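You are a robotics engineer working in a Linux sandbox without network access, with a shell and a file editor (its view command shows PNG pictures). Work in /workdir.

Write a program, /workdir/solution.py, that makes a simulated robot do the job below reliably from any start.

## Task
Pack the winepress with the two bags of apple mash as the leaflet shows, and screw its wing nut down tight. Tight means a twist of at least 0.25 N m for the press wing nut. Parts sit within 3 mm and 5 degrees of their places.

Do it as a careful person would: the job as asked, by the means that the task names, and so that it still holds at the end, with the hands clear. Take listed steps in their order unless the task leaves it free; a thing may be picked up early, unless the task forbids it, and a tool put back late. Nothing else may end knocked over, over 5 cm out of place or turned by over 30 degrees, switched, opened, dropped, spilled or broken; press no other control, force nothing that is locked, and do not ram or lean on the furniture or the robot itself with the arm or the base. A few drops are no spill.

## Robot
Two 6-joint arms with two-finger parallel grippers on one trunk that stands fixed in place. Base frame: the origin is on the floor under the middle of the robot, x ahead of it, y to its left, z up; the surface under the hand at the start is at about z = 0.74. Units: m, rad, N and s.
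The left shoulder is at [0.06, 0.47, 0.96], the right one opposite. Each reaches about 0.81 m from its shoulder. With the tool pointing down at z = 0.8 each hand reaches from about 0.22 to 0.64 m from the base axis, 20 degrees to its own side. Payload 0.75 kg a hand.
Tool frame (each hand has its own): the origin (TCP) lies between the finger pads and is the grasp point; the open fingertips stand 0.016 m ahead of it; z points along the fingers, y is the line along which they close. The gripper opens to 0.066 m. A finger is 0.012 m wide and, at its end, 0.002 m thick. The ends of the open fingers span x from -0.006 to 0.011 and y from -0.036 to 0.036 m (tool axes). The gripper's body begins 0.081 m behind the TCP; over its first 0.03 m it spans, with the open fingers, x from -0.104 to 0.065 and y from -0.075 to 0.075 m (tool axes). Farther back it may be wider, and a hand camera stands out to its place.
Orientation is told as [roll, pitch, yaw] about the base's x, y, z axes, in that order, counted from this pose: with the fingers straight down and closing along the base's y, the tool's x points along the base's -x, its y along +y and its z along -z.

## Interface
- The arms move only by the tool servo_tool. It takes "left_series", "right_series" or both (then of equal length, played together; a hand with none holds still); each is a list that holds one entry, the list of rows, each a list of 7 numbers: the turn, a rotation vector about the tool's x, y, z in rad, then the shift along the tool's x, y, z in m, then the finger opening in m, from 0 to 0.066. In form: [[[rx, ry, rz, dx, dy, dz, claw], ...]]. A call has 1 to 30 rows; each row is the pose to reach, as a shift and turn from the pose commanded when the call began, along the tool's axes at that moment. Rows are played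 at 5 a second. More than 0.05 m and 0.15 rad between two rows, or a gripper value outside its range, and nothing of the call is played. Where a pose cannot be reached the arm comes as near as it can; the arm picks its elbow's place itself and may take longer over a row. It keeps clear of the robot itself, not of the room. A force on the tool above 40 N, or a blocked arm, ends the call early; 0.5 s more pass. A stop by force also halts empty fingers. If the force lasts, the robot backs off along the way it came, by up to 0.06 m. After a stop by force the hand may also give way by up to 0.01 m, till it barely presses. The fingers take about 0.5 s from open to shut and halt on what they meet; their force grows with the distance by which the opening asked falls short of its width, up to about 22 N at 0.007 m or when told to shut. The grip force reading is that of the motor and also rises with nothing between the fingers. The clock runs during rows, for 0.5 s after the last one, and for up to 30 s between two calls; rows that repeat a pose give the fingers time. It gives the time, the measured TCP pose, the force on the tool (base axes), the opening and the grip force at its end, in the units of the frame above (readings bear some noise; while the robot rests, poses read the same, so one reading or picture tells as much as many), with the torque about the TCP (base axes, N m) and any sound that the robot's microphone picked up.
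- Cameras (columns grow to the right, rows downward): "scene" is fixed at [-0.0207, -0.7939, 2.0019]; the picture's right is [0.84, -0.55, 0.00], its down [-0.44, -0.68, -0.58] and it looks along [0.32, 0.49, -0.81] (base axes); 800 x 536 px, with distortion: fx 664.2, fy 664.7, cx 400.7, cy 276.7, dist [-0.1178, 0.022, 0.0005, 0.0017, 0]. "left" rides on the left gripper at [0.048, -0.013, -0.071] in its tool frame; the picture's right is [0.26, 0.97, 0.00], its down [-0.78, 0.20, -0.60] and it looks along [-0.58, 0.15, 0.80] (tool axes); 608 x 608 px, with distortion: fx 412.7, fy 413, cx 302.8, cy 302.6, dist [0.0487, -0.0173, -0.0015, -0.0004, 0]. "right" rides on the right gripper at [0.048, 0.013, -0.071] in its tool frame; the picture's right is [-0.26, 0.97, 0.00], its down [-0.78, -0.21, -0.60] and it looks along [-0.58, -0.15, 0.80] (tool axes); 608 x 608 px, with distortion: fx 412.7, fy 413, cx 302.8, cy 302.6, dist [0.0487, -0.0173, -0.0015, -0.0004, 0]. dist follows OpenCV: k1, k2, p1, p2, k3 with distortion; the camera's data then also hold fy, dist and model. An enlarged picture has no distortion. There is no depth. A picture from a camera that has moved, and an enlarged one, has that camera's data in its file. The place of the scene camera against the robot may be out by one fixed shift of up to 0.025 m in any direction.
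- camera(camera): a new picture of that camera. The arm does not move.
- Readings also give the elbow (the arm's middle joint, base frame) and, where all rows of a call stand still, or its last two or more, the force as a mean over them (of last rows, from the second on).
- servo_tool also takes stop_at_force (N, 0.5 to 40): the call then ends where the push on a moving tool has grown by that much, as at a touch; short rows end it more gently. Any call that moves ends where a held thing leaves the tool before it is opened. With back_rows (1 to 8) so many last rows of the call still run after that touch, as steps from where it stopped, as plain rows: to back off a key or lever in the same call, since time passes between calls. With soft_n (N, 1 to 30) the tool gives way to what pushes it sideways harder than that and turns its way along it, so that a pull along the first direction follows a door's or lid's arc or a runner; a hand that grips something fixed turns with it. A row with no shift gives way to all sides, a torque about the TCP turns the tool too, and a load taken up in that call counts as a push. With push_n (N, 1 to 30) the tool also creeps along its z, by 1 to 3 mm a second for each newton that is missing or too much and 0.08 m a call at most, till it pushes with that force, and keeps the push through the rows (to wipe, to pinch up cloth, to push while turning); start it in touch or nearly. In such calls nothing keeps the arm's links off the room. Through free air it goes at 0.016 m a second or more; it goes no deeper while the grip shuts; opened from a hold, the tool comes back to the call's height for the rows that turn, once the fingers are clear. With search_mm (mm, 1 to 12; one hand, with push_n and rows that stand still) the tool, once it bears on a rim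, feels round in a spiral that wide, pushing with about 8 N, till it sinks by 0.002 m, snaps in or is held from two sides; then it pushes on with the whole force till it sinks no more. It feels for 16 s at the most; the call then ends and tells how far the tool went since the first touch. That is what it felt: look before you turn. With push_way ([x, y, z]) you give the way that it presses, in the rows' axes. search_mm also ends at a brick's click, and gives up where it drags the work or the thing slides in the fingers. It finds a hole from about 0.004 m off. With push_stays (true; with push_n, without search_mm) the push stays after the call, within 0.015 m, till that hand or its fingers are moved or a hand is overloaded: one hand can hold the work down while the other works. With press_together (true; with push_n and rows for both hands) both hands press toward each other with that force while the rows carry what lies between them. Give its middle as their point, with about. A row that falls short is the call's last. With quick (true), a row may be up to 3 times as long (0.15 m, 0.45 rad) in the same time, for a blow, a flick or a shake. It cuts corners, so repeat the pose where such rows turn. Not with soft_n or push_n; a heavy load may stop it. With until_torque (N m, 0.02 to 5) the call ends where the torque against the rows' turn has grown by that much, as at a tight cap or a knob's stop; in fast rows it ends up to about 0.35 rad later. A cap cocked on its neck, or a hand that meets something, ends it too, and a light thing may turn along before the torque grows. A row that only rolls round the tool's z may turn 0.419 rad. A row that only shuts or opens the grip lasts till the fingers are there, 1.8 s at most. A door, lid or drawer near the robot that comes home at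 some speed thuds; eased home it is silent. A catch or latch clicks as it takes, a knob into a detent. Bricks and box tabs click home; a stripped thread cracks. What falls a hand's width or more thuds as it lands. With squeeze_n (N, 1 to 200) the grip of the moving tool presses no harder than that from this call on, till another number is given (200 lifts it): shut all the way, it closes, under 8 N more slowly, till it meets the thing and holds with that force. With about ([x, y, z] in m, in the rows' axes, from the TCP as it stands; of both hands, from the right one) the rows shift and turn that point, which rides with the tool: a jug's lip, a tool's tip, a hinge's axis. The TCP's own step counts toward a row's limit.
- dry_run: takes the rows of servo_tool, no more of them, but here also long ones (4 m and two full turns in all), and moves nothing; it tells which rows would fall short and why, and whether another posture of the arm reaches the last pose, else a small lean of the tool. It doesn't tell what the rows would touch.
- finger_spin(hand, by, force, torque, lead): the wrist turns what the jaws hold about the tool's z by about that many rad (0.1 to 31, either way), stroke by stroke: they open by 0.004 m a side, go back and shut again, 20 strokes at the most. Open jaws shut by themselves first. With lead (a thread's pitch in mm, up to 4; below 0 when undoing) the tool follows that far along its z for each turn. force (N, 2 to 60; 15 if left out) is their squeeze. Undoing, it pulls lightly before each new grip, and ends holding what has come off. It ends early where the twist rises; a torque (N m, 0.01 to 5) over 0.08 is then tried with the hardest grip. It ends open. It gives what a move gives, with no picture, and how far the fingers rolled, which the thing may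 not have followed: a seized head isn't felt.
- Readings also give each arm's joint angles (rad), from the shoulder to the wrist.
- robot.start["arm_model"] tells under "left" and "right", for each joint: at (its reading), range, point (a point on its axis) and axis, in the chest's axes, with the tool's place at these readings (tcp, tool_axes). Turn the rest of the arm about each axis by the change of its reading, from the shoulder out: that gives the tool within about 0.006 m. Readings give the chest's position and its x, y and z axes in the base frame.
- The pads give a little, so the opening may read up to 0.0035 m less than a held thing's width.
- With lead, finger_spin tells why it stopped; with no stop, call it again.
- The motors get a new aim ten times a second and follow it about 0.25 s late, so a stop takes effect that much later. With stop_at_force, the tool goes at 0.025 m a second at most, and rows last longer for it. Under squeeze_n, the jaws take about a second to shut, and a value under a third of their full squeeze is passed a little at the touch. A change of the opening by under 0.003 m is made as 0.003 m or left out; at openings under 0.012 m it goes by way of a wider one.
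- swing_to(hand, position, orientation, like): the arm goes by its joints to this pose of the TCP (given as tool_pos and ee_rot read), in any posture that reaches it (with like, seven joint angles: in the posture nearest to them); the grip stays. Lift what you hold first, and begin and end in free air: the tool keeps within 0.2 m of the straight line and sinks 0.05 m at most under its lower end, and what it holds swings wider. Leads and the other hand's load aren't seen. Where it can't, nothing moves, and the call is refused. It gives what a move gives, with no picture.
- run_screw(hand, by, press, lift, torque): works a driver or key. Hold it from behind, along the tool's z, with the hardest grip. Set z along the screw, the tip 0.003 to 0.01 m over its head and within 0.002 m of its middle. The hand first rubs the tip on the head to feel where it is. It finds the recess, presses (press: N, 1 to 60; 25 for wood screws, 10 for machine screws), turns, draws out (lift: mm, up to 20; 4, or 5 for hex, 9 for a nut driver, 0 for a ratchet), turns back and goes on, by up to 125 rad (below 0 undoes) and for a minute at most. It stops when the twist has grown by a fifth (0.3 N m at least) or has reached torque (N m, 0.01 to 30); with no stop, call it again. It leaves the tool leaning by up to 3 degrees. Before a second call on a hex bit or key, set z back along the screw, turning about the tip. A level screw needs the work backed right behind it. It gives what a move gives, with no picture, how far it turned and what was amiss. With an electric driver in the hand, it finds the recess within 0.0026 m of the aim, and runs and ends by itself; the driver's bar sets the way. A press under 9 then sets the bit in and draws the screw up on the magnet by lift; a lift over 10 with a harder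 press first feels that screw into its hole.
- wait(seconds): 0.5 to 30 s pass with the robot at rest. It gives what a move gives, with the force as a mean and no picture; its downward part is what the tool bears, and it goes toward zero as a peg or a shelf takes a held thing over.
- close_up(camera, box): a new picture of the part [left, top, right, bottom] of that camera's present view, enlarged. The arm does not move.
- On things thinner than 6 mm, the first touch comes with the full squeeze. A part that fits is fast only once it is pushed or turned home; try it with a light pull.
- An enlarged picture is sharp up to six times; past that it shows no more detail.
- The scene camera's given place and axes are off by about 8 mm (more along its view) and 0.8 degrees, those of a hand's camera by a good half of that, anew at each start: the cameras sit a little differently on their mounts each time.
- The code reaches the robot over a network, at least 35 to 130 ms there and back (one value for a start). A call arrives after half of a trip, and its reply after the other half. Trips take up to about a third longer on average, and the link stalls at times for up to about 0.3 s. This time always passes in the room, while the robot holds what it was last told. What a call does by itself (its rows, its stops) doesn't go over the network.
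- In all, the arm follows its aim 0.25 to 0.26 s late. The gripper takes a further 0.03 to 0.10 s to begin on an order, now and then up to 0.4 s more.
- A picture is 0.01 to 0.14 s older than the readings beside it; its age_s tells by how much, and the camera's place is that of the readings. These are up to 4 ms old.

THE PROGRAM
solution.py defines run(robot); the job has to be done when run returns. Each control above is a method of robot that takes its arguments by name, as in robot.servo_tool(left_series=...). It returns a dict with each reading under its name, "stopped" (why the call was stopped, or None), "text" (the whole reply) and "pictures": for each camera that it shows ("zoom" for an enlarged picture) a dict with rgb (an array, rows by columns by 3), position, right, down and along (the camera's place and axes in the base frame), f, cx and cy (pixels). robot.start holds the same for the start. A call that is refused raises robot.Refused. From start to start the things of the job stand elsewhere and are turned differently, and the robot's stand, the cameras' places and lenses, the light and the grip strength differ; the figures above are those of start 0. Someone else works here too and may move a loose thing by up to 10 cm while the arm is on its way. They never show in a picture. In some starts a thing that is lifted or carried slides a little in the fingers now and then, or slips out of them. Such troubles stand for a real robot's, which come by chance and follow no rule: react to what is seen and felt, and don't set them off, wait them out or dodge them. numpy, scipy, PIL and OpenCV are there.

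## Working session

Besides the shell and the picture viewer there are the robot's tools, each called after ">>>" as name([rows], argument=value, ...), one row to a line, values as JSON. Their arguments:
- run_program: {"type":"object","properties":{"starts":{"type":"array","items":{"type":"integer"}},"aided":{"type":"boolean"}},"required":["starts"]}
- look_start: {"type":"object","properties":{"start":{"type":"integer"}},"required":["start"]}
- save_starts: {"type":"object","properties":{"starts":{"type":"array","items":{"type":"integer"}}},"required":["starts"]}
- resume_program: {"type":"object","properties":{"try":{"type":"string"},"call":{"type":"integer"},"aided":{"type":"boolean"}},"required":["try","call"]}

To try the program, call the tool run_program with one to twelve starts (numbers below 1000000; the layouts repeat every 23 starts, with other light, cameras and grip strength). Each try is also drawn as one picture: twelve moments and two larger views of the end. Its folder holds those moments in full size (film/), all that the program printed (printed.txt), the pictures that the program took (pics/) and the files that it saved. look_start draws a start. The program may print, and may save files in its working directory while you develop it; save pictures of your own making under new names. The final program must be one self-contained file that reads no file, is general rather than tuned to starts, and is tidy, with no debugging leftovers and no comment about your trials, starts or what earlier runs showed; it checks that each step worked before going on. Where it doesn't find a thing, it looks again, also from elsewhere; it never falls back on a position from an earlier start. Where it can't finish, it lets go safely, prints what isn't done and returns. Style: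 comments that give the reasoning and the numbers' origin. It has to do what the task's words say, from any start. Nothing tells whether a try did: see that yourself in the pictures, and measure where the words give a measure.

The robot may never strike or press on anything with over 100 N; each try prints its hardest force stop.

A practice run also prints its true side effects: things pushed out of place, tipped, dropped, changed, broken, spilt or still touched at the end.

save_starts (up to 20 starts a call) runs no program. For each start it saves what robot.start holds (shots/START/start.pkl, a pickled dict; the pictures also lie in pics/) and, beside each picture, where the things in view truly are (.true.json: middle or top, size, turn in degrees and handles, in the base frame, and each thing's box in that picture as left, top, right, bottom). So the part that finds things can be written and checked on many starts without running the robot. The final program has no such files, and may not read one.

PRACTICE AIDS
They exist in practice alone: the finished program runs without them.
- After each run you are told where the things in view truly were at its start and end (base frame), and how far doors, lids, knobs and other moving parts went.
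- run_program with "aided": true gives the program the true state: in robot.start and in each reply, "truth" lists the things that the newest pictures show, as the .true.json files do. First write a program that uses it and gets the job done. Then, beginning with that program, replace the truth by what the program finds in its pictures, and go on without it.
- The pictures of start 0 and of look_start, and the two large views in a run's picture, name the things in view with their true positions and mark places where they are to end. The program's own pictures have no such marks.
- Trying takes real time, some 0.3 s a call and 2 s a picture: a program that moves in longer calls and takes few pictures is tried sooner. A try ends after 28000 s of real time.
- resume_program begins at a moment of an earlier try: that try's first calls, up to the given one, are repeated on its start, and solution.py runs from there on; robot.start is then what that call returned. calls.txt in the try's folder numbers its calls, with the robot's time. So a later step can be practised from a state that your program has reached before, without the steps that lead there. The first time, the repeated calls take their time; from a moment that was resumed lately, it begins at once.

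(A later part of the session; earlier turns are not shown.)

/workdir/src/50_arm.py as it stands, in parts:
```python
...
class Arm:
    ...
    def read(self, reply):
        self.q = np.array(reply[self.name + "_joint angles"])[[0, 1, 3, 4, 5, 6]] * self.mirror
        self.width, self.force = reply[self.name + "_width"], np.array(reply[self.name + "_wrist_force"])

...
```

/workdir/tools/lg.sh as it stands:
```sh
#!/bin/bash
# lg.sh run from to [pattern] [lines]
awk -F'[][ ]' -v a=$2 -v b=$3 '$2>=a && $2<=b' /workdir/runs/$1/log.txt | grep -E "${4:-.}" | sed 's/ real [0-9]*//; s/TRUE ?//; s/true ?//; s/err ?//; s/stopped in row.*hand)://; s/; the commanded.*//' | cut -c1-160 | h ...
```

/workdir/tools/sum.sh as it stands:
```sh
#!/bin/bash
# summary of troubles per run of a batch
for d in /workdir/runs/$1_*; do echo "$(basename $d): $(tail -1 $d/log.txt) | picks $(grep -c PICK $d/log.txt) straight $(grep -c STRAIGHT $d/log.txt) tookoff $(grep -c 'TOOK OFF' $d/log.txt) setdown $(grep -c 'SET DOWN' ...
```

>>> run_program(starts=[268,269,270,271,272,276,277,278,279,16101,16102,16105])

```text
start 268: the program ran to its end; ended at 2035 s after 1355 calls; force stops 0; side effects: none; picture: runs/045_start268/film.png
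truly, at the start (base frame, m): apple mash bag middle [0.329, -0.179, 0.774], turned 167.0 degrees; basket half middle [0.667, 0.208, 0.785], turned 173.0 degrees; locking pin middle [0.37, -0.257, 0.768], turned -94.0 degrees; press board middle [0.323, 0.157, 0.755], turned 116.0 degrees; press block middle [0.288, -0.359, 0.751], turned 111.0 degrees; press block middle [0.635, -0.453, 0.751], turned -32.0 degrees; apple mash bag middle [0.46, 0.094, 0.774], turned -111.0 degrees; basket half middle [0.593, -0.058, 0.785], turned 110.0 degrees; locking pin middle [0.366, -0.309, 0.768], turned -94.0 degrees; press board middle [0.507, 0.218, 0.755], turned 3.0 degrees; press block middle [0.39, -0.476, 0.751], turned 89.0 degrees; press block middle [0.549, -0.56, 0.751], turned 93.0 degrees; press wing nut middle [0.477, -0.239, 0.757], turned -96.0 degrees; pin holder middle [0.368, -0.283, 0.755], turned -94.0 degrees
truly, at the end (base frame, m): apple mash bag middle [0.419, -0.1, 0.838], turned 90.0 degrees; basket half middle [0.415, -0.1, 0.841], turned 90.0 degrees; locking pin middle [0.451, -0.175, 0.884], turned -89.0 degrees; press board middle [0.421, -0.1, 0.887], turned 90.0 degrees; press block middle [0.478, -0.099, 0.935], turned 91.0 degrees; press block middle [0.423, -0.101, 0.935], turned 90.0 degrees; apple mash bag middle [0.481, -0.101, 0.838], turned -90.0 degrees; basket half middle [0.486, -0.099, 0.841], turned -90.0 degrees; press board middle [0.479, -0.1, 0.887], turned -90.0 degrees; press block middle [0.45, -0.072, 0.913], turned 0.0 degrees; press block middle [0.451, -0.128, 0.913], turned 0.0 degrees; press wing nut middle [0.45, -0.1, 0.963], turned -91.0 degrees
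Trying again: the right arm was stopped: stopped in row 17 (right hand): the held thing left the tool; the commanded pose is now the measured one.
Trying again: the right arm was stopped: stopped in row 7 (right hand): the held thing left the tool; the commanded pose is now the measured one.
The wing nut is tight, at about 0.53 N m.

start 269: the program ran to its end; ended at 3018 s after 1819 calls; force stops 0; side effects: none; picture: runs/045_start269/film.png
truly, at the start (base frame, m): apple mash bag middle [0.33, 0.026, 0.774], turned -97.0 degrees; basket half middle [0.501, 0.198, 0.785], turned -68.0 degrees; locking pin middle [0.386, -0.129, 0.768], turned -95.0 degrees; press board middle [0.37, 0.416, 0.755], turned -93.0 degrees; press block middle [0.354, -0.359, 0.751], turned 111.0 degrees; press block middle [0.422, -0.454, 0.751], turned -23.0 degrees; apple mash bag middle [0.656, 0.339, 0.774], turned 21.0 degrees; basket half middle [0.612, -0.151, 0.785], turned 23.0 degrees; locking pin middle [0.382, -0.18, 0.768], turned -95.0 degrees; press board middle [0.349, 0.268, 0.755], turned 60.0 degrees; press block middle [0.432, -0.342, 0.751], turned -90.0 degrees; press block middle [0.599, -0.378, 0.751], turned 177.0 degrees; press wing nut middle [0.532, -0.286, 0.757], turned -16.0 degrees; pin holder middle [0.384, -0.154, 0.755], turned -95.0 degrees
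truly, at the end (base frame, m): apple mash bag middle [0.531, 0.0, 0.838], turned -89.0 degrees; basket half middle [0.536, 0.0, 0.841], turned -89.0 degrees; locking pin middle [0.5, 0.075, 0.884], turned 89.0 degrees; press board middle [0.529, 0.0, 0.887], turned -90.0 degrees; press block middle [0.472, -0.001, 0.935], turned -89.0 degrees; press block middle [0.5, -0.027, 0.913], turned 180.0 degrees; apple mash bag middle [0.469, 0.001, 0.838], turned 90.0 degrees; basket half middle [0.465, 0.0, 0.841], turned 90.0 degrees; locking pin middle [0.501, -0.075, 0.884], turned 90.0 degrees; press board middle [0.471, 0.001, 0.887], turned 90.0 degrees; press block middle [0.5, 0.029, 0.913], turned 180.0 degrees; press block middle [0.529, 0.001, 0.935], turned -89.0 degrees; press wing nut middle [0.5, 0.0, 0.963], turned 42.0 degrees
The wing nut is tight, at about 0.56 N m.

start 270: the program ran to its end; ended at 2200 s after 1440 calls; force stops 0; side effects: none; picture: runs/045_start270/film.png
truly, at the start (base frame, m): apple mash bag middle [0.341, 0.254, 0.774], turned 141.0 degrees; basket half middle [0.585, 0.056, 0.785], turned 48.0 degrees; locking pin middle [0.391, -0.302, 0.768], turned -103.0 degrees; press board middle [0.668, 0.24, 0.755], turned 100.0 degrees; press block middle [0.359, -0.458, 0.751], turned -15.0 degrees; press block middle [0.684, -0.215, 0.751], turned 114.0 degrees; apple mash bag middle [0.36, -0.022, 0.774], turned -173.0 degrees; basket half middle [0.665, -0.417, 0.785], turned 168.0 degrees; locking pin middle [0.38, -0.353, 0.768], turned -103.0 degrees; press board middle [0.549, 0.213, 0.755], turned 45.0 degrees; press block middle [0.365, -0.174, 0.751], turned -90.0 degrees; press block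 middle [0.504, -0.423, 0.751], turned 3.0 degrees; press wing nut middle [0.538, -0.228, 0.757], turned 156.0 degrees; pin holder middle [0.385, -0.327, 0.755], turned -103.0 degrees
truly, at the end (base frame, m): basket half middle [0.464, -0.099, 0.841], turned 90.0 degrees; locking pin middle [0.499, -0.024, 0.884], turned 90.0 degrees; press board middle [0.529, -0.1, 0.887], turned -91.0 degrees; press block middle [0.501, -0.071, 0.913], turned 179.0 degrees; press block middle [0.528, -0.098, 0.935], turned 91.0 degrees; basket half middle [0.535, -0.099, 0.841], turned -90.0 degrees; locking pin middle [0.5, -0.175, 0.884], turned 90.0 degrees; press board middle [0.471, -0.099, 0.887], turned 90.0 degrees; press block middle [0.472, -0.099, 0.935], turned -90.0 degrees; press block middle [0.501, -0.127, 0.913], turned 180.0 degrees; press wing nut middle [0.5, -0.1, 0.963], turned 43.0 degrees
The wing nut is tight, at about 0.40 N m.

start 271: the program ran to its end; ended at 1965 s after 1337 calls; force stops 0; side effects: none; picture: runs/045_start271/film.png
truly, at the start (base frame, m): apple mash bag middle [0.425, 0.236, 0.774], turned -97.0 degrees; basket half middle [0.553, 0.048, 0.785], turned -169.0 degrees; locking pin middle [0.298, -0.246, 0.768], turned -94.0 degrees; press board middle [0.304, 0.235, 0.755], turned 115.0 degrees; press block middle [0.33, -0.028, 0.751], turned 169.0 degrees; press block middle [0.392, -0.357, 0.751], turned -4.0 degrees; apple mash bag middle [0.403, 0.102, 0.774], turned -98.0 degrees; basket half middle [0.58, -0.231, 0.785], turned 103.0 degrees; locking pin middle [0.294, -0.298, 0.768], turned -94.0 degrees; press board middle [0.46, 0.354, 0.755], turned -160.0 degrees; press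 block middle [0.363, -0.465, 0.751], turned -107.0 degrees; press block middle [0.591, -0.468, 0.751], turned -114.0 degrees; press wing nut middle [0.441, -0.246, 0.757], turned -117.0 degrees; pin holder middle [0.296, -0.272, 0.755], turned -94.0 degrees
truly, at the end (base frame, m): apple mash bag middle [0.419, -0.049, 0.838], turned 90.0 degrees; basket half middle [0.414, -0.049, 0.841], turned 90.0 degrees; locking pin middle [0.449, -0.125, 0.884], turned 88.0 degrees; press board middle [0.48, -0.051, 0.887], turned -90.0 degrees; press block middle [0.422, -0.05, 0.935], turned -90.0 degrees; press block middle [0.477, -0.049, 0.935], turned -89.0 degrees; apple mash bag middle [0.481, -0.05, 0.838], turned -91.0 degrees; basket half middle [0.486, -0.05, 0.841], turned -90.0 degrees; locking pin middle [0.45, 0.026, 0.884], turned 88.0 degrees; press board middle [0.421, -0.049, 0.887], turned 90.0 degrees; press block middle [0.45, -0.078, 0.913], turned -180.0 degrees; press block middle [0.45, -0.022, 0.913], turned 179.0 degrees; press wing nut middle [0.45, -0.05, 0.963], turned 43.0 degrees; pin holder middle [0.296, -0.271, 0.755], turned -95.0 degrees
The wing nut is tight, at about 0.42 N m.

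start 272: the program ran to its end; ended at 2087 s after 1377 calls; force stops 0; side effects: none; picture: runs/045_start272/film.png
truly, at the start (base frame, m): apple mash bag middle [0.381, 0.112, 0.774], turned -47.0 degrees; basket half middle [0.721, 0.166, 0.785], turned 55.0 degrees; locking pin middle [0.374, -0.296, 0.768], turned -102.0 degrees; press board middle [0.352, 0.247, 0.755], turned -24.0 degrees; press block middle [0.362, -0.476, 0.751], turned 115.0 degrees; press block middle [0.648, -0.166, 0.751], turned 159.0 degrees; apple mash bag middle [0.507, 0.097, 0.774], turned -22.0 degrees; basket half middle [0.654, -0.35, 0.785], turned 109.0 degrees; locking pin middle [0.363, -0.347, 0.768], turned -102.0 degrees; press board middle [0.529, 0.298, 0.755], turned -161.0 degrees; press block middle [0.489, -0.508, 0.751], turned 80.0 degrees; press block middle [0.646, -0.514, 0.751], turned 59.0 degrees; press wing nut middle [0.486, -0.269, 0.757], turned 5.0 degrees; pin holder middle [0.369, -0.322, 0.755], turned -102.0 degrees
truly, at the end (base frame, m): apple mash bag middle [0.532, -0.101, 0.838], turned -90.0 degrees; basket half middle [0.535, -0.099, 0.841], turned -90.0 degrees; locking pin middle [0.5, -0.175, 0.884], turned 91.0 degrees; press board middle [0.472, -0.101, 0.887], turned 90.0 degrees; press block middle [0.501, -0.128, 0.913], turned -2.0 degrees; press block middle [0.528, -0.1, 0.935], turned -90.0 degrees; apple mash bag middle [0.469, -0.1, 0.838], turned 90.0 degrees; basket half middle [0.464, -0.1, 0.841], turned 90.0 degrees; locking pin middle [0.5, -0.024, 0.884], turned 90.0 degrees; press board middle [0.529, -0.1, 0.887], turned -90.0 degrees; press block middle [0.472, -0.101, 0.935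], turned -90.0 degrees; press block middle [0.501, -0.072, 0.913], turned -1.0 degrees; press wing nut middle [0.5, -0.1, 0.963], turned 44.0 degrees
The wing nut is tight, at about 0.43 N m.

start 276: the program ran to its end; ended at 2098 s after 1419 calls; force stops 0; side effects: none; picture: runs/045_start276/film.png
truly, at the start (base frame, m): apple mash bag middle [0.354, 0.063, 0.774], turned 133.0 degrees; basket half middle [0.536, 0.263, 0.785], turned 139.0 degrees; locking pin middle [0.407, -0.336, 0.768], turned -101.0 degrees; press board middle [0.366, 0.344, 0.755], turned -150.0 degrees; press block middle [0.33, -0.373, 0.751], turned -104.0 degrees; press block middle [0.508, -0.301, 0.751], turned -154.0 degrees; apple mash bag middle [0.468, 0.05, 0.774], turned 68.0 degrees; basket half middle [0.691, -0.431, 0.785], turned 94.0 degrees; locking pin middle [0.397, -0.387, 0.768], turned -101.0 degrees; press board middle [0.358, 0.204, 0.755], turned 5.0 degrees; press block middle [0.582, -0.215, 0.751], turned -136.0 degrees; press block middle [0.686, -0.282, 0.751], turned 172.0 degrees; press wing nut middle [0.341, -0.118, 0.757], turned -118.0 degrees; pin holder middle [0.402, -0.361, 0.755], turned -101.0 degrees
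truly, at the end (base frame, m): basket half middle [0.536, -0.099, 0.841], turned -90.0 degrees; locking pin middle [0.5, -0.024, 0.884], turned 92.0 degrees; press board middle [0.529, -0.101, 0.887], turned -90.0 degrees; press block middle [0.5, -0.073, 0.913], turned 0.0 degrees; press block middle [0.472, -0.101, 0.935], turned 91.0 degrees; apple mash bag middle [0.469, -0.099, 0.838], turned 90.0 degrees; basket half middle [0.465, -0.099, 0.841], turned 91.0 degrees; locking pin middle [0.501, -0.174, 0.884], turned 91.0 degrees; press board middle [0.471, -0.099, 0.887], turned 90.0 degrees; press block middle [0.528, -0.1, 0.935], turned -89.0 degrees; press block middle [0.5, -0.127, 0.913], turned 180.0 degrees; press wing nut middle [0.5, -0.1, 0.963], turned -130.0 degrees
Trying again: the left arm was stopped: stopped in row 5 (left hand): the held thing left the tool; the commanded pose is now the measured one.
The wing nut is tight, at about 0.44 N m.

start 277: the program ran to its end; ended at 2135 s after 1388 calls; force stops 0; side effects: none; picture: runs/045_start277/film.png
truly, at the start (base frame, m): apple mash bag middle [0.346, 0.088, 0.774], turned 105.0 degrees; basket half middle [0.637, 0.295, 0.785], turned 75.0 degrees; locking pin middle [0.321, -0.141, 0.768], turned -74.0 degrees; press board middle [0.337, 0.264, 0.755], turned -51.0 degrees; press block middle [0.313, -0.429, 0.751], turned -124.0 degrees; press block middle [0.586, -0.325, 0.751], turned -85.0 degrees; apple mash bag middle [0.54, 0.122, 0.774], turned -48.0 degrees; basket half middle [0.597, -0.14, 0.785], turned 73.0 degrees; locking pin middle [0.335, -0.191, 0.768], turned -74.0 degrees; press board middle [0.462, 0.316, 0.755], turned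 -68.0 degrees; press block middle [0.47, -0.283, 0.751], turned -1.0 degrees; press block middle [0.506, -0.381, 0.751], turned 98.0 degrees; press wing nut middle [0.452, -0.201, 0.757], turned 20.0 degrees; pin holder middle [0.328, -0.166, 0.755], turned -74.0 degrees
truly, at the end (base frame, m): basket half middle [0.487, -0.05, 0.841], turned -90.0 degrees; locking pin middle [0.45, -0.125, 0.884], turned -92.0 degrees; press board middle [0.421, -0.049, 0.887], turned 90.0 degrees; press block middle [0.478, -0.049, 0.935], turned 91.0 degrees; press block middle [0.451, -0.021, 0.913], turned -180.0 degrees; basket half middle [0.415, -0.05, 0.841], turned 90.0 degrees; locking pin middle [0.451, 0.026, 0.884], turned 90.0 degrees; press board middle [0.478, -0.05, 0.887], turned -90.0 degrees; press block middle [0.42, -0.051, 0.935], turned -89.0 degrees; press block middle [0.449, -0.079, 0.913], turned 1.0 degrees; press wing nut middle [0.45, -0.05, 0.963], turned 64.0 degrees; pin holder middle [0.328, -0.165, 0.755], turned -74.0 degrees
Trying again: the pin is not where it was.
The wing nut is tight, at about 0.46 N m.

start 278: the program ran to its end; ended at 2186 s after 1540 calls; force stops 0; side effects: none; picture: runs/045_start278/film.png
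truly, at the start (base frame, m): apple mash bag middle [0.369, 0.16, 0.774], turned 29.0 degrees; basket half middle [0.498, 0.111, 0.785], turned -101.0 degrees; locking pin middle [0.343, -0.222, 0.768], turned -129.0 degrees; press board middle [0.326, 0.361, 0.755], turned 140.0 degrees; press block middle [0.508, -0.498, 0.751], turned 20.0 degrees; press block middle [0.444, -0.413, 0.751], turned -107.0 degrees; apple mash bag middle [0.296, -0.098, 0.774], turned 75.0 degrees; basket half middle [0.585, -0.157, 0.785], turned 86.0 degrees; locking pin middle [0.31, -0.262, 0.768], turned -129.0 degrees; press board middle [0.538, 0.361, 0.755], turned 130.0 degrees; press block middle [0.309, -0.393, 0.751], turned -65.0 degrees; press block middle [0.621, -0.413, 0.751], turned 55.0 degrees; press wing nut middle [0.573, -0.297, 0.757], turned -176.0 degrees; pin holder middle [0.327, -0.242, 0.755], turned -129.0 degrees
truly, at the end (base frame, m): apple mash bag middle [0.418, -0.1, 0.838], turned 90.0 degrees; basket half middle [0.485, -0.1, 0.841], turned -90.0 degrees; locking pin middle [0.45, -0.025, 0.884], turned 90.0 degrees; press board middle [0.479, -0.1, 0.887], turned -91.0 degrees; press block middle [0.422, -0.099, 0.935], turned -90.0 degrees; press block middle [0.451, -0.071, 0.913], turned 179.0 degrees; apple mash bag middle [0.482, -0.1, 0.838], turned -91.0 degrees; basket half middle [0.415, -0.1, 0.841], turned 90.0 degrees; locking pin middle [0.45, -0.176, 0.884], turned 89.0 degrees; press board middle [0.422, -0.099, 0.887], turned 90.0 degrees; press block middle [0.45, -0.127, 0.913], turned 179.0 degrees; press block middle [0.478, -0.099, 0.935], turned 91.0 degrees; press wing nut middle [0.45, -0.1, 0.963], turned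 -140.0 degrees; pin holder middle [0.327, -0.242, 0.755], turned -129.0 degrees
The wing nut is tight, at about 0.42 N m.

start 279: the program ran to its end; ended at 2121 s after 1407 calls; force stops 0; side effects: none; picture: runs/045_start279/film.png
truly, at the start (base frame, m): apple mash bag middle [0.602, 0.038, 0.774], turned 142.0 degrees; basket half middle [0.687, 0.254, 0.785], turned -19.0 degrees; locking pin middle [0.381, -0.305, 0.768], turned -72.0 degrees; press board middle [0.45, 0.258, 0.755], turned 169.0 degrees; press block middle [0.306, -0.361, 0.751], turned 86.0 degrees; press block middle [0.509, -0.523, 0.751], turned -176.0 degrees; apple mash bag middle [0.348, -0.115, 0.774], turned 72.0 degrees; basket half middle [0.609, -0.215, 0.785], turned -91.0 degrees; locking pin middle [0.397, -0.355, 0.768], turned -72.0 degrees; press board middle [0.372, 0.089, 0.755], turned 74.0 degrees; press block middle [0.42, -0.464, 0.751], turned 175.0 degrees; press block middle [0.654, -0.386, 0.751], turned -112.0 degrees; press wing nut middle [0.507, -0.305, 0.757], turned -98.0 degrees; pin holder middle [0.389, -0.33, 0.755], turned -72.0 degrees
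truly, at the end (base frame, m): apple mash bag middle [0.532, -0.1, 0.838], turned -90.0 degrees; basket half middle [0.464, -0.099, 0.841], turned 91.0 degrees; locking pin middle [0.499, -0.024, 0.884], turned 89.0 degrees; press board middle [0.529, -0.101, 0.887], turned -90.0 degrees; press block middle [0.501, -0.128, 0.913], turned 179.0 degrees; press block middle [0.472, -0.101, 0.935], turned 91.0 degrees; apple mash bag middle [0.469, -0.1, 0.838], turned 90.0 degrees; basket half middle [0.536, -0.099, 0.841], turned -89.0 degrees; locking pin middle [0.501, -0.175, 0.884], turned 88.0 degrees; press board middle [0.471, -0.1, 0.887], turned 90.0 degrees; press block middle [0.501, -0.072, 0.913], turned 0.0 degrees; press block middle [0.528, -0.1, 0.935], turned -91.0 degrees; press wing nut middle [0.5, -0.1, 0.963], turned -138.0 degrees
Trying again: the basket half is not where it was.
The wing nut is tight, at about 0.40 N m.

start 16101: the program ran to its end; ended at 1996 s after 1320 calls; force stops 0; side effects: none; picture: runs/045_start16101/film.png
truly, at the start (base frame, m): apple mash bag middle [0.346, 0.088, 0.774], turned 105.0 degrees; basket half middle [0.636, 0.295, 0.785], turned 75.0 degrees; locking pin middle [0.321, -0.141, 0.768], turned -74.0 degrees; press board middle [0.337, 0.265, 0.755], turned -51.0 degrees; press block middle [0.313, -0.429, 0.751], turned -124.0 degrees; press block middle [0.586, -0.325, 0.751], turned -85.0 degrees; apple mash bag middle [0.54, 0.122, 0.774], turned -48.0 degrees; basket half middle [0.597, -0.14, 0.785], turned 74.0 degrees; locking pin middle [0.336, -0.191, 0.768], turned -74.0 degrees; press board middle [0.462, 0.316, 0.755], turned -68.0 degrees; press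 block middle [0.47, -0.283, 0.751], turned -1.0 degrees; press block middle [0.506, -0.38, 0.751], turned 98.0 degrees; press wing nut middle [0.452, -0.201, 0.757], turned 20.0 degrees; pin holder middle [0.328, -0.166, 0.755], turned -74.0 degrees
truly, at the end (base frame, m): apple mash bag middle [0.418, -0.05, 0.838], turned 89.0 degrees; basket half middle [0.485, -0.05, 0.841], turned -90.0 degrees; locking pin middle [0.449, 0.025, 0.884], turned -90.0 degrees; press board middle [0.421, -0.05, 0.887], turned 90.0 degrees; press block middle [0.478, -0.049, 0.935], turned 91.0 degrees; press block middle [0.45, -0.022, 0.913], turned 180.0 degrees; basket half middle [0.414, -0.05, 0.841], turned 90.0 degrees; locking pin middle [0.45, -0.125, 0.884], turned -92.0 degrees; press board middle [0.479, -0.05, 0.887], turned -90.0 degrees; press block middle [0.422, -0.051, 0.935], turned -89.0 degrees; press block middle [0.45, -0.077, 0.913], turned 0.0 degrees; press wing nut middle [0.45, -0.05, 0.963], turned 90.0 degrees; pin holder middle [0.328, -0.166, 0.755], turned -74.0 degrees
The wing nut is tight, at about 0.49 N m.

start 16102: the program ran to its end; ended at 2276 s after 1502 calls; force stops 0; side effects: none; picture: runs/045_start16102/film.png
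truly, at the start (base frame, m): apple mash bag middle [0.369, 0.16, 0.774], turned 29.0 degrees; basket half middle [0.498, 0.112, 0.785], turned -101.0 degrees; locking pin middle [0.343, -0.222, 0.768], turned -129.0 degrees; press board middle [0.326, 0.361, 0.755], turned 140.0 degrees; press block middle [0.509, -0.498, 0.751], turned 20.0 degrees; press block middle [0.444, -0.412, 0.751], turned -107.0 degrees; apple mash bag middle [0.296, -0.098, 0.774], turned 75.0 degrees; basket half middle [0.585, -0.157, 0.785], turned 86.0 degrees; locking pin middle [0.31, -0.262, 0.768], turned -129.0 degrees; press board middle [0.538, 0.361, 0.755], turned 130.0 degrees; press block middle [0.309, -0.393, 0.751], turned -65.0 degrees; press block middle [0.621, -0.412, 0.751], turned 55.0 degrees; press wing nut middle [0.573, -0.297, 0.757], turned -176.0 degrees; pin holder middle [0.327, -0.242, 0.755], turned -129.0 degrees
truly, at the end (base frame, m): apple mash bag middle [0.419, -0.099, 0.838], turned 89.0 degrees; basket half middle [0.485, -0.1, 0.841], turned -90.0 degrees; locking pin middle [0.451, -0.025, 0.884], turned -90.0 degrees; press board middle [0.479, -0.1, 0.887], turned -90.0 degrees; press block middle [0.422, -0.101, 0.935], turned -89.0 degrees; press block middle [0.45, -0.127, 0.913], turned 180.0 degrees; apple mash bag middle [0.482, -0.101, 0.838], turned -91.0 degrees; basket half middle [0.416, -0.1, 0.841], turned 90.0 degrees; locking pin middle [0.45, -0.175, 0.884], turned 90.0 degrees; press board middle [0.421, -0.101, 0.887], turned 90.0 degrees; press block middle [0.451, -0.072, 0.913], turned -180.0 degrees; press block middle [0.478, -0.099, 0.935], turned 91.0 degrees; press wing nut middle [0.45, -0.1, 0.963],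 turned -116.0 degrees; pin holder middle [0.327, -0.241, 0.755], turned -129.0 degrees
Trying again: the bag is not where it was.
Trying again: the right arm was stopped: stopped in row 7 (right hand): the held thing left the tool; the commanded pose is now the measured one.
The wing nut is tight, at about 0.50 N m.

start 16105: the program ran to its end; ended at 2040 s after 1433 calls; force stops 0; side effects: none; picture: runs/045_start16105/film.png
truly, at the start (base frame, m): apple mash bag middle [0.393, 0.115, 0.774], turned -157.0 degrees; basket half middle [0.508, 0.254, 0.785], turned 29.0 degrees; locking pin middle [0.342, -0.1, 0.768], turned -81.0 degrees; press board middle [0.351, 0.393, 0.755], turned 140.0 degrees; press block middle [0.323, -0.421, 0.751], turned -102.0 degrees; press block middle [0.407, -0.398, 0.751], turned 16.0 degrees; apple mash bag middle [0.34, 0.214, 0.774], turned 166.0 degrees; basket half middle [0.622, -0.002, 0.785], turned -97.0 degrees; locking pin middle [0.35, -0.151, 0.768], turned -81.0 degrees; press board middle [0.646, 0.406, 0.755], turned 113.0 degrees; press block middle [0.443, -0.288, 0.751], turned 180.0 degrees; press block middle [0.563, -0.431, 0.751], turned 127.0 degrees; press wing nut middle [0.729, -0.328, 0.757], turned 75.0 degrees; pin holder middle [0.346, -0.125, 0.755], turned -81.0 degrees
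truly, at the end (base frame, m): apple mash bag middle [0.531, 0.0, 0.838], turned -90.0 degrees; basket half middle [0.464, 0.0, 0.841], turned 91.0 degrees; locking pin middle [0.499, 0.075, 0.884], turned -91.0 degrees; press board middle [0.529, 0.0, 0.887], turned -90.0 degrees; press block middle [0.501, 0.028, 0.913], turned 180.0 degrees; press block middle [0.499, -0.028, 0.913], turned -179.0 degrees; apple mash bag middle [0.469, 0.0, 0.838], turned 90.0 degrees; basket half middle [0.536, -0.001, 0.841], turned -90.0 degrees; locking pin middle [0.501, -0.076, 0.884], turned 90.0 degrees; press board middle [0.471, 0.0, 0.887], turned 90.0 degrees; press block middle [0.472, -0.001, 0.935], turned 91.0 degrees; press block middle [0.528, 0.001, 0.935], turned -89.0 degrees; press wing nut middle [0.5, 0.0, 0.963], turned 49.0 degrees; pin holder middle [0.345, -0.124, 0.755], turned -81.0 degrees
Trying again: the right arm was stopped: stopped in row 7 (right hand): the arm was blocked; the commanded pose is now the measured one.
The wing nut is tight, at about 0.42 N m.
```

```bash
cd /workdir; tools/sum.sh 045; for s in 16101 16102 16105; do echo $s; tools/lg.sh 045_start$s 0 330 "PICK|FLIP|MADE OUT|HANDED|SET DOWN|TROUBLE|LOSE" 16; done
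```

```text
045_start16101: [1320 1996] done real 1744 cpu 214 | picks 16 straight 0 tookoff 0 setdown 4 shove 0
045_start16102: [1502 2276] done real 1951 cpu 242 | picks 20 straight 2 tookoff 0 setdown 4 shove 0
      [144 322] TROUBLE f127 the bag is not where it was
      [582 878] TROUBLE f314 the right arm was stopped:  the held thing left the tool
045_start16105: [1433 2040] done real 1757 cpu 200 | picks 17 straight 1 tookoff 0 setdown 4 shove 0
      [124 227] TROUBLE f88 the right arm fell short of its goal
      [1082 1517] TROUBLE f473 the right arm was stopped:  the arm was blocked
045_start268: [1355 2035] done real 1797 cpu 234 | picks 20 straight 2 tookoff 0 setdown 3 shove 0
      [969 1397] TROUBLE f425 the right arm was stopped:  the held thing left the tool
      [1044 1508] TROUBLE f475 the right arm was stopped:  the held thing left the tool
045_start269: [1819 3018] done real 2413 cpu 374 | picks 22 straight 1 tookoff 3 setdown 5 shove 0
045_start270: [1440 2199] done real 1837 cpu 206 | picks 20 straight 2 tookoff 0 setdown 5 shove 0
045_start271: [1337 1965] done real 1772 cpu 226 | picks 16 straight 2 tookoff 0 setdown 1 shove 0
045_start272: [1377 2087] done real 1813 cpu 237 | picks 19 straight 1 tookoff 0 setdown 5 shove 0
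045_start276: [1419 2098] done real 1843 cpu 240 | picks 18 straight 1 tookoff 0 setdown 3 shove 0
      [421 597] TROUBLE f179 the left arm was stopped:  the held thing left the tool
045_start277: [1388 2134] done real 1820 cpu 223 | picks 18 straight 0 tookoff 0 setdown 4 shove 0
      [513 783] TROUBLE f284 the pin is not where it was
045_start278: [1540 2186] done real 1982 cpu 255 | picks 18 straight 4 tookoff 0 setdown 1 shove 0
045_start279: [1407 2120] done real 1817 cpu 215 | picks 18 straight 1 tookoff 0 setdown 3 shove 0
      [375 549] TROUBLE f165 the basket half is not where it was
16101
[59 143] PICK board left [0.44 0.35 0.75] site [28.  0. 24.] lean 52 
[69 160] SET DOWN False
[69 160] FLIP False
[80 179] SET DOWN True
[88 187] PICK wing nut right [ 0.43 -0.17  0.76] site [ 0.  0. 22.] lean 52 
[111 234] LOSE wing nut [ 0.43 -0.15  0.8 ]
[111 234] SET DOWN True
[111 234] FLIP True
[128 266] MADE OUT f135 wing nut [ 0.44 -0.14  0.76] up [0. 0. 1.] 
[129 266] PICK bag right [0.32 0.12 0.78] site [30. 21. 50.] lean 28 
[187 334] PICK bag left [0.52 0.15 0.78] site [30. 16. 56.] lean 36 
[283 445] PICK basket half right [ 0.58 -0.1   0.78] site [ 61. -12.  86.] lean 28 
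16102
[61 146] PICK board left [0.55 0.35 0.76] site [28.  0. 24.] lean 52 
[73 165] SET DOWN False
[73 165] FLIP False
[84 187] SET DOWN True
[96 213] PICK wing nut right [ 0.59 -0.3   0.76] site [ 0.  0. 22.] lean 52 
[120 257] LOSE wing nut [ 0.52 -0.23  0.8 ]
[120 257] SET DOWN True
[120 257] FLIP True
[140 309] MADE OUT f126 wing nut [ 0.5  -0.28  0.76] up [0. 0. 1.] 
[141 309] PICK bag right [ 0.31 -0.1   0.77] site [ 30. -21.  50.] lean 20 
[144 322] LOSE bag [ 0.31 -0.1   0.77]
[144 322] TROUBLE f127 the bag is not where it was
[164 370] MADE OUT f166 bag [ 0.29 -0.17  0.77] up [0. 0. 1.] 
[165 370] PICK bag right [ 0.29 -0.17  0.77] site [ 30. -21.  50.] lean 20 
[276 489] PICK bag right [ 0.49 -0.1   0.84] site [ 30. -21.  50.] lean 20 
[310 530] PICK bag left [0.38 0.15 0.77] site [ 30. -21.  56.] lean 36 
16105
[57 126] PICK board left [0.65 0.38 0.75] site [28.  0. 24.] lean 51 
[79 155] SET DOWN False
[79 155] FLIP False
[89 171] SET DOWN True
[97 179] PICK wing nut right [ 0.73 -0.35  0.76] site [ 0.  0. 22.] lean 52 
[124 227] TROUBLE f88 the right arm fell short of its goal
[136 253] SET DOWN True
[145 261] PICK bag left [0.35 0.19 0.77] site [ 30. -21.  50.] lean 28 
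[220 338] PICK bag left [ 0.48 -0.02  0.84] site [ 30. -21.  50.] lean 28 
[255 384] PICK bag right [0.4  0.09 0.77] site [ 30. -21.  56.] lean 44 
```

```bash
cd /workdir && tools/lg.sh 045_start269 0 3000 "PICK|MADE OUT|HANDED|SET DOWN|TROUBLE|LOSE|STRAIGHT|TOOK|SHOVE" 70
```

```text
[62 147] PICK bag left [0.32 0.01 0.77] site [30. 21. 50.] lean 44 
[136 227] PICK bag left [0.65 0.32 0.77] site [31.  0. 50.] lean 21 
[161 275] SET DOWN True
[162 275] PICK bag left [0.43 0.15 0.78] site [ 30. -21.  56.] lean 28 
[256 376] PICK basket half right [ 0.6  -0.17  0.78] site [ 61. -12.  86.] lean 28 
[336 479] PICK basket half left [0.5  0.18 0.79] site [37. 50. 86.] lean 36 
[403 555] PICK basket half right [ 0.53 -0.02  0.84] site [ 53. -33.  86.] lean 44 
[446 609] SET STRAIGHT
[458 634] PICK pin right [ 0.37 -0.19  0.77] site [ 0.  0. 13.] lean 28 
[518 713] PICK pin right [ 0.38 -0.14  0.77] site [ 0.  0. 12.] lean 51 
[549 769] LOSE pin [ 0.35 -0.05  0.75]
[549 769] SET DOWN True
[563 795] MADE OUT f287 pin [ 0.35 -0.05  0.74] up [-0.01  1.    0.03] 
[563 795] PICK pin left [ 0.35 -0.05  0.74] site [ 0.  5. 10.] lean 28 
[651 921] PICK board left [0.35 0.26 0.76] site [ 28. -12.  24.] lean 28 
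[696 983] PICK board left [0.37 0.4  0.76] site [28. 22. 24.] lean 44 
[766 1077] PICK block right [ 0.41 -0.47  0.75] site [-14.   0.  14.] lean 28 
[810 1142] PICK block right [ 0.42 -0.36  0.75] site [-22.   0.  14.] lean 52 
[892 1263] PICK block right [ 0.59 -0.4   0.75] site [-14.   0.  14.] lean 28 
[945 1342] PICK block right [ 0.34 -0.37  0.75] site [31.  0. 14.] lean 44 
[1022 1457] LOSE board [ 0.52 -0.02  0.89]
[1045 1524] MADE OUT f549 board None
[1053 1554] MADE OUT f577 board None
[1060 1573] MADE OUT f605 board None
[1069 1601] MADE OUT f633 board None
[1077 1624] MADE OUT f659 board None
[1084 1648] MADE OUT f685 board None
[1093 1677] MADE OUT f712 board None
[1099 1692] MADE OUT f740 board None
[1099 1692] PICK block left [ 0.47 -0.01  0.93] site [14.  0. 14.] lean 28 
[1123 1742] SET DOWN True
[1123 1742] TOOK OFF block
[1136 1763] MADE OUT f781 board None
[1143 1786] MADE OUT f809 board None
[1153 1813] MADE OUT f837 board None
[1160 1832] MADE OUT f863 board None
[1166 1856] MADE OUT f889 board None
[1173 1880] MADE OUT f916 board None
[1179 1895] MADE OUT f944 board None
[1179 1895] PICK block left [ 0.52 -0.01  0.93] site [-22.   0.  14.] lean 36 
[1207 1947] SET DOWN True
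[1207 1947] TOOK OFF block
[1223 1979] MADE OUT f986 board None
[1231 2007] MADE OUT f1014 board None
[1240 2037] MADE OUT f1042 board None
[1249 2059] MADE OUT f1070 board None
[1255 2077] MADE OUT f1096 board None
[1262 2094] MADE OUT f1122 board None
[1269 2115] MADE OUT f1149 board None
[1278 2150] MADE OUT f1177 board None
[1278 2150] PICK block right [ 0.49 -0.04  0.91] site [-14.   0.  14.] lean 28 
[1305 2205] SET DOWN True
[1305 2205] TOOK OFF block
[1321 2241] MADE OUT f1220 board [ 0.52 -0.01  0.89] up [0.01 0.   1.  ] 
[1329 2264] PICK block right [ 0.49 -0.15  0.75] site [-14.   0.  14.] lean 28 
[1398 2380] PICK block left [0.55 0.11 0.75] site [-14.   0.  14.] lean 28 
[1464 2465] PICK block left [0.39 0.07 0.75] site [22.  0. 14.] lean 44 
[1542 2575] PICK wing nut right [ 0.52 -0.3   0.76] site [ 0.  0. 22.] lean 37 
```

```bash
cd /workdir && tools/lg.sh 045_start269 1010 1023 "PUT|LOSE|CHECK|EXAM"; tools/lg.sh 045_start269 1315 1330 "PUT|LOSE|CHECK|EXAM"; python3 - <<'E'
import glob,re,collections
import numpy as np
D=collections.defaultdict(list)
for d in sorted(glob.glob('/workdir/runs/04[0345]_*')):
    if '254' in d: continue
    L=open(d+'/log.txt').read().split('\n'); ex=None
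    for l in L:
        if 'EXAMINE' in l: ex=l.split()[0]
        m=re.match(r'(\[\d+) \d+\] PUT f(\d+) (.*) (True|False) (\d+) ([\d.]+) <(.*)\|',l)
        if m and m[1]==ex: D[m[3]].append((float(m[6]),int(m[5]),d[-12:],m[2],m[7]))
for k,v in D.items():
    v.sort(); print(k,len(v),[x[:4] for x in v[:7]])
E
```

```text
[1013 1435] PUT f481 block True 283 0.94 <0.3 -1.4 -0.0 | 0.0 -0.0 -0.3> 
[1022 1457] EXAMINE [ 0.49 -0.01  0.87] 3
[1022 1457] PUT f485 board True 187 0.71 <-0.0 -0.6 0.0 | -0.0 -0.0 -0.1> 
[1022 1457] LOSE board [ 0.52 -0.02  0.89]
[1022 1457] PUT f487 board True 162 0.44 <-0.1 -0.6 0.0 | 0.0 -0.0 -0.1> 
[1022 1457] PUT f489 block True 220 0.92 <0.8 0.0 0.0 | -0.0 0.0 0.3> 
[1022 1457] PUT f491 block True 166 0.94 <-0.3 0.4 -0.0 | 0.0 -0.0 0.4> 
[1022 1457] PUT f493 block True 273 0.94 <0.3 -1.5 -0.0 | 0.0 0.0 -0.4> 
[1022 1457] PUT f495 basket half True 542 0.71 <0.6 -0.2 0.0 | 0.0 -0.0 0.7> 
[1022 1457] PUT f497 basket half True 796 0.84 <0.2 -0.2 0.0 | -0.0 -0.0 0.4> 
[1022 1457] PUT f499 pin True 60 0.75 <1.2 0.2 -0.0 | 0.0 -0.0 -0.3> 
[1022 1457] PUT f501 pin True 147 0.81 <-0.1 -0.1 0.0 | 0.0 -0.0 -0.8> 
[1022 1457] CHECKED
[1321 2241] EXAMINE [ 0.55 -0.04  0.75] 3
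[1321 2241] PUT f1222 board True 291 0.86 <-0.3 0.4 0.2 | -0.1 -0.1 -0.0> 
[1328 2264] EXAMINE [ 0.49 -0.01  0.87] 3
[1328 2264] PUT f1226 board True 389 0.90 <-0.1 -0.9 0.1 | 0.0 -0.0 -0.2> 
[1328 2264] PUT f1228 block True 266 0.96 <-0.5 0.4 0.0 | 0.0 -0.0 0.4> 
[1328 2264] PUT f1230 basket half True 403 0.85 <0.5 -0.3 -0.0 | -0.0 -0.0 0.6> 
[1328 2264] PUT f1232 basket half True 1170 0.87 <0.2 -0.2 -0.0 | -0.0 0.0 0.6> 
[1328 2264] PUT f1234 pin True 94 0.82 <1.1 0.0 -0.0 | 0.0 -0.0 -0.3> 
[1328 2264] PUT f1236 pin True 129 0.86 <-0.2 -0.3 -0.0 | 0.0 -0.0 -0.8> 
[1328 2264] PUT f1238 board True 305 0.88 <-0.0 -0.3 0.1 | -0.0 -0.0 0.1> 
[1328 2264] CHECKED
bag 321 [(0.52, 202, '044_start266', '365'), (0.69, 120, '045_start270', '327'), (0.69, 131, '040_start235', '238'), (0.71, 128, '043_start244', '308'), (0.73, 161, '044_start266', '452'), (0.74, 121, '045_start270', '252'), (0.74, 148, '043_start241', '231')]
basket half 607 [(0.69, 358, '040_start232', '441'), (0.69, 400, '040_start239', '452'), (0.71, 542, '045_start269', '495'), (0.72, 224, '045_start268', '591'), (0.72, 293, '40_start4607', '595'), (0.72, 498, '043_start241', '566'), (0.72, 523, '045_start272', '570')]
pin 500 [(0.55, 53, '044_start256', '591'), (0.57, 63, '5_start16101', '534'), (0.57, 135, '5_start16101', '478'), (0.59, 125, '044_start256', '533'), (0.59, 154, '5_start16101', '355'), (0.65, 85, '040_start238', '1070'), (0.66, 67, '045_start272', '404')]
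board 332 [(0.44, 162, '045_start269', '487'), (0.51, 144, '043_start244', '545'), (0.52, 137, '045_start272', '460'), (0.54, 125, '045_start279', '476'), (0.57, 151, '045_start272', '396'), (0.61, 132, '044_start258', '567'), (0.61, 135, '040_start235', '492')]
block 333 [(0.69, 166, '045_start276', '568'), (0.8, 257, '5_start16101', '524'), (0.81, 285, '043_start244', '553'), (0.83, 196, '040_start238', '1126'), (0.84, 310, '40_start4607', '593'), (0.85, 135, '044_start257', '541'), (0.85, 212, '5_start16101', '584')]
```

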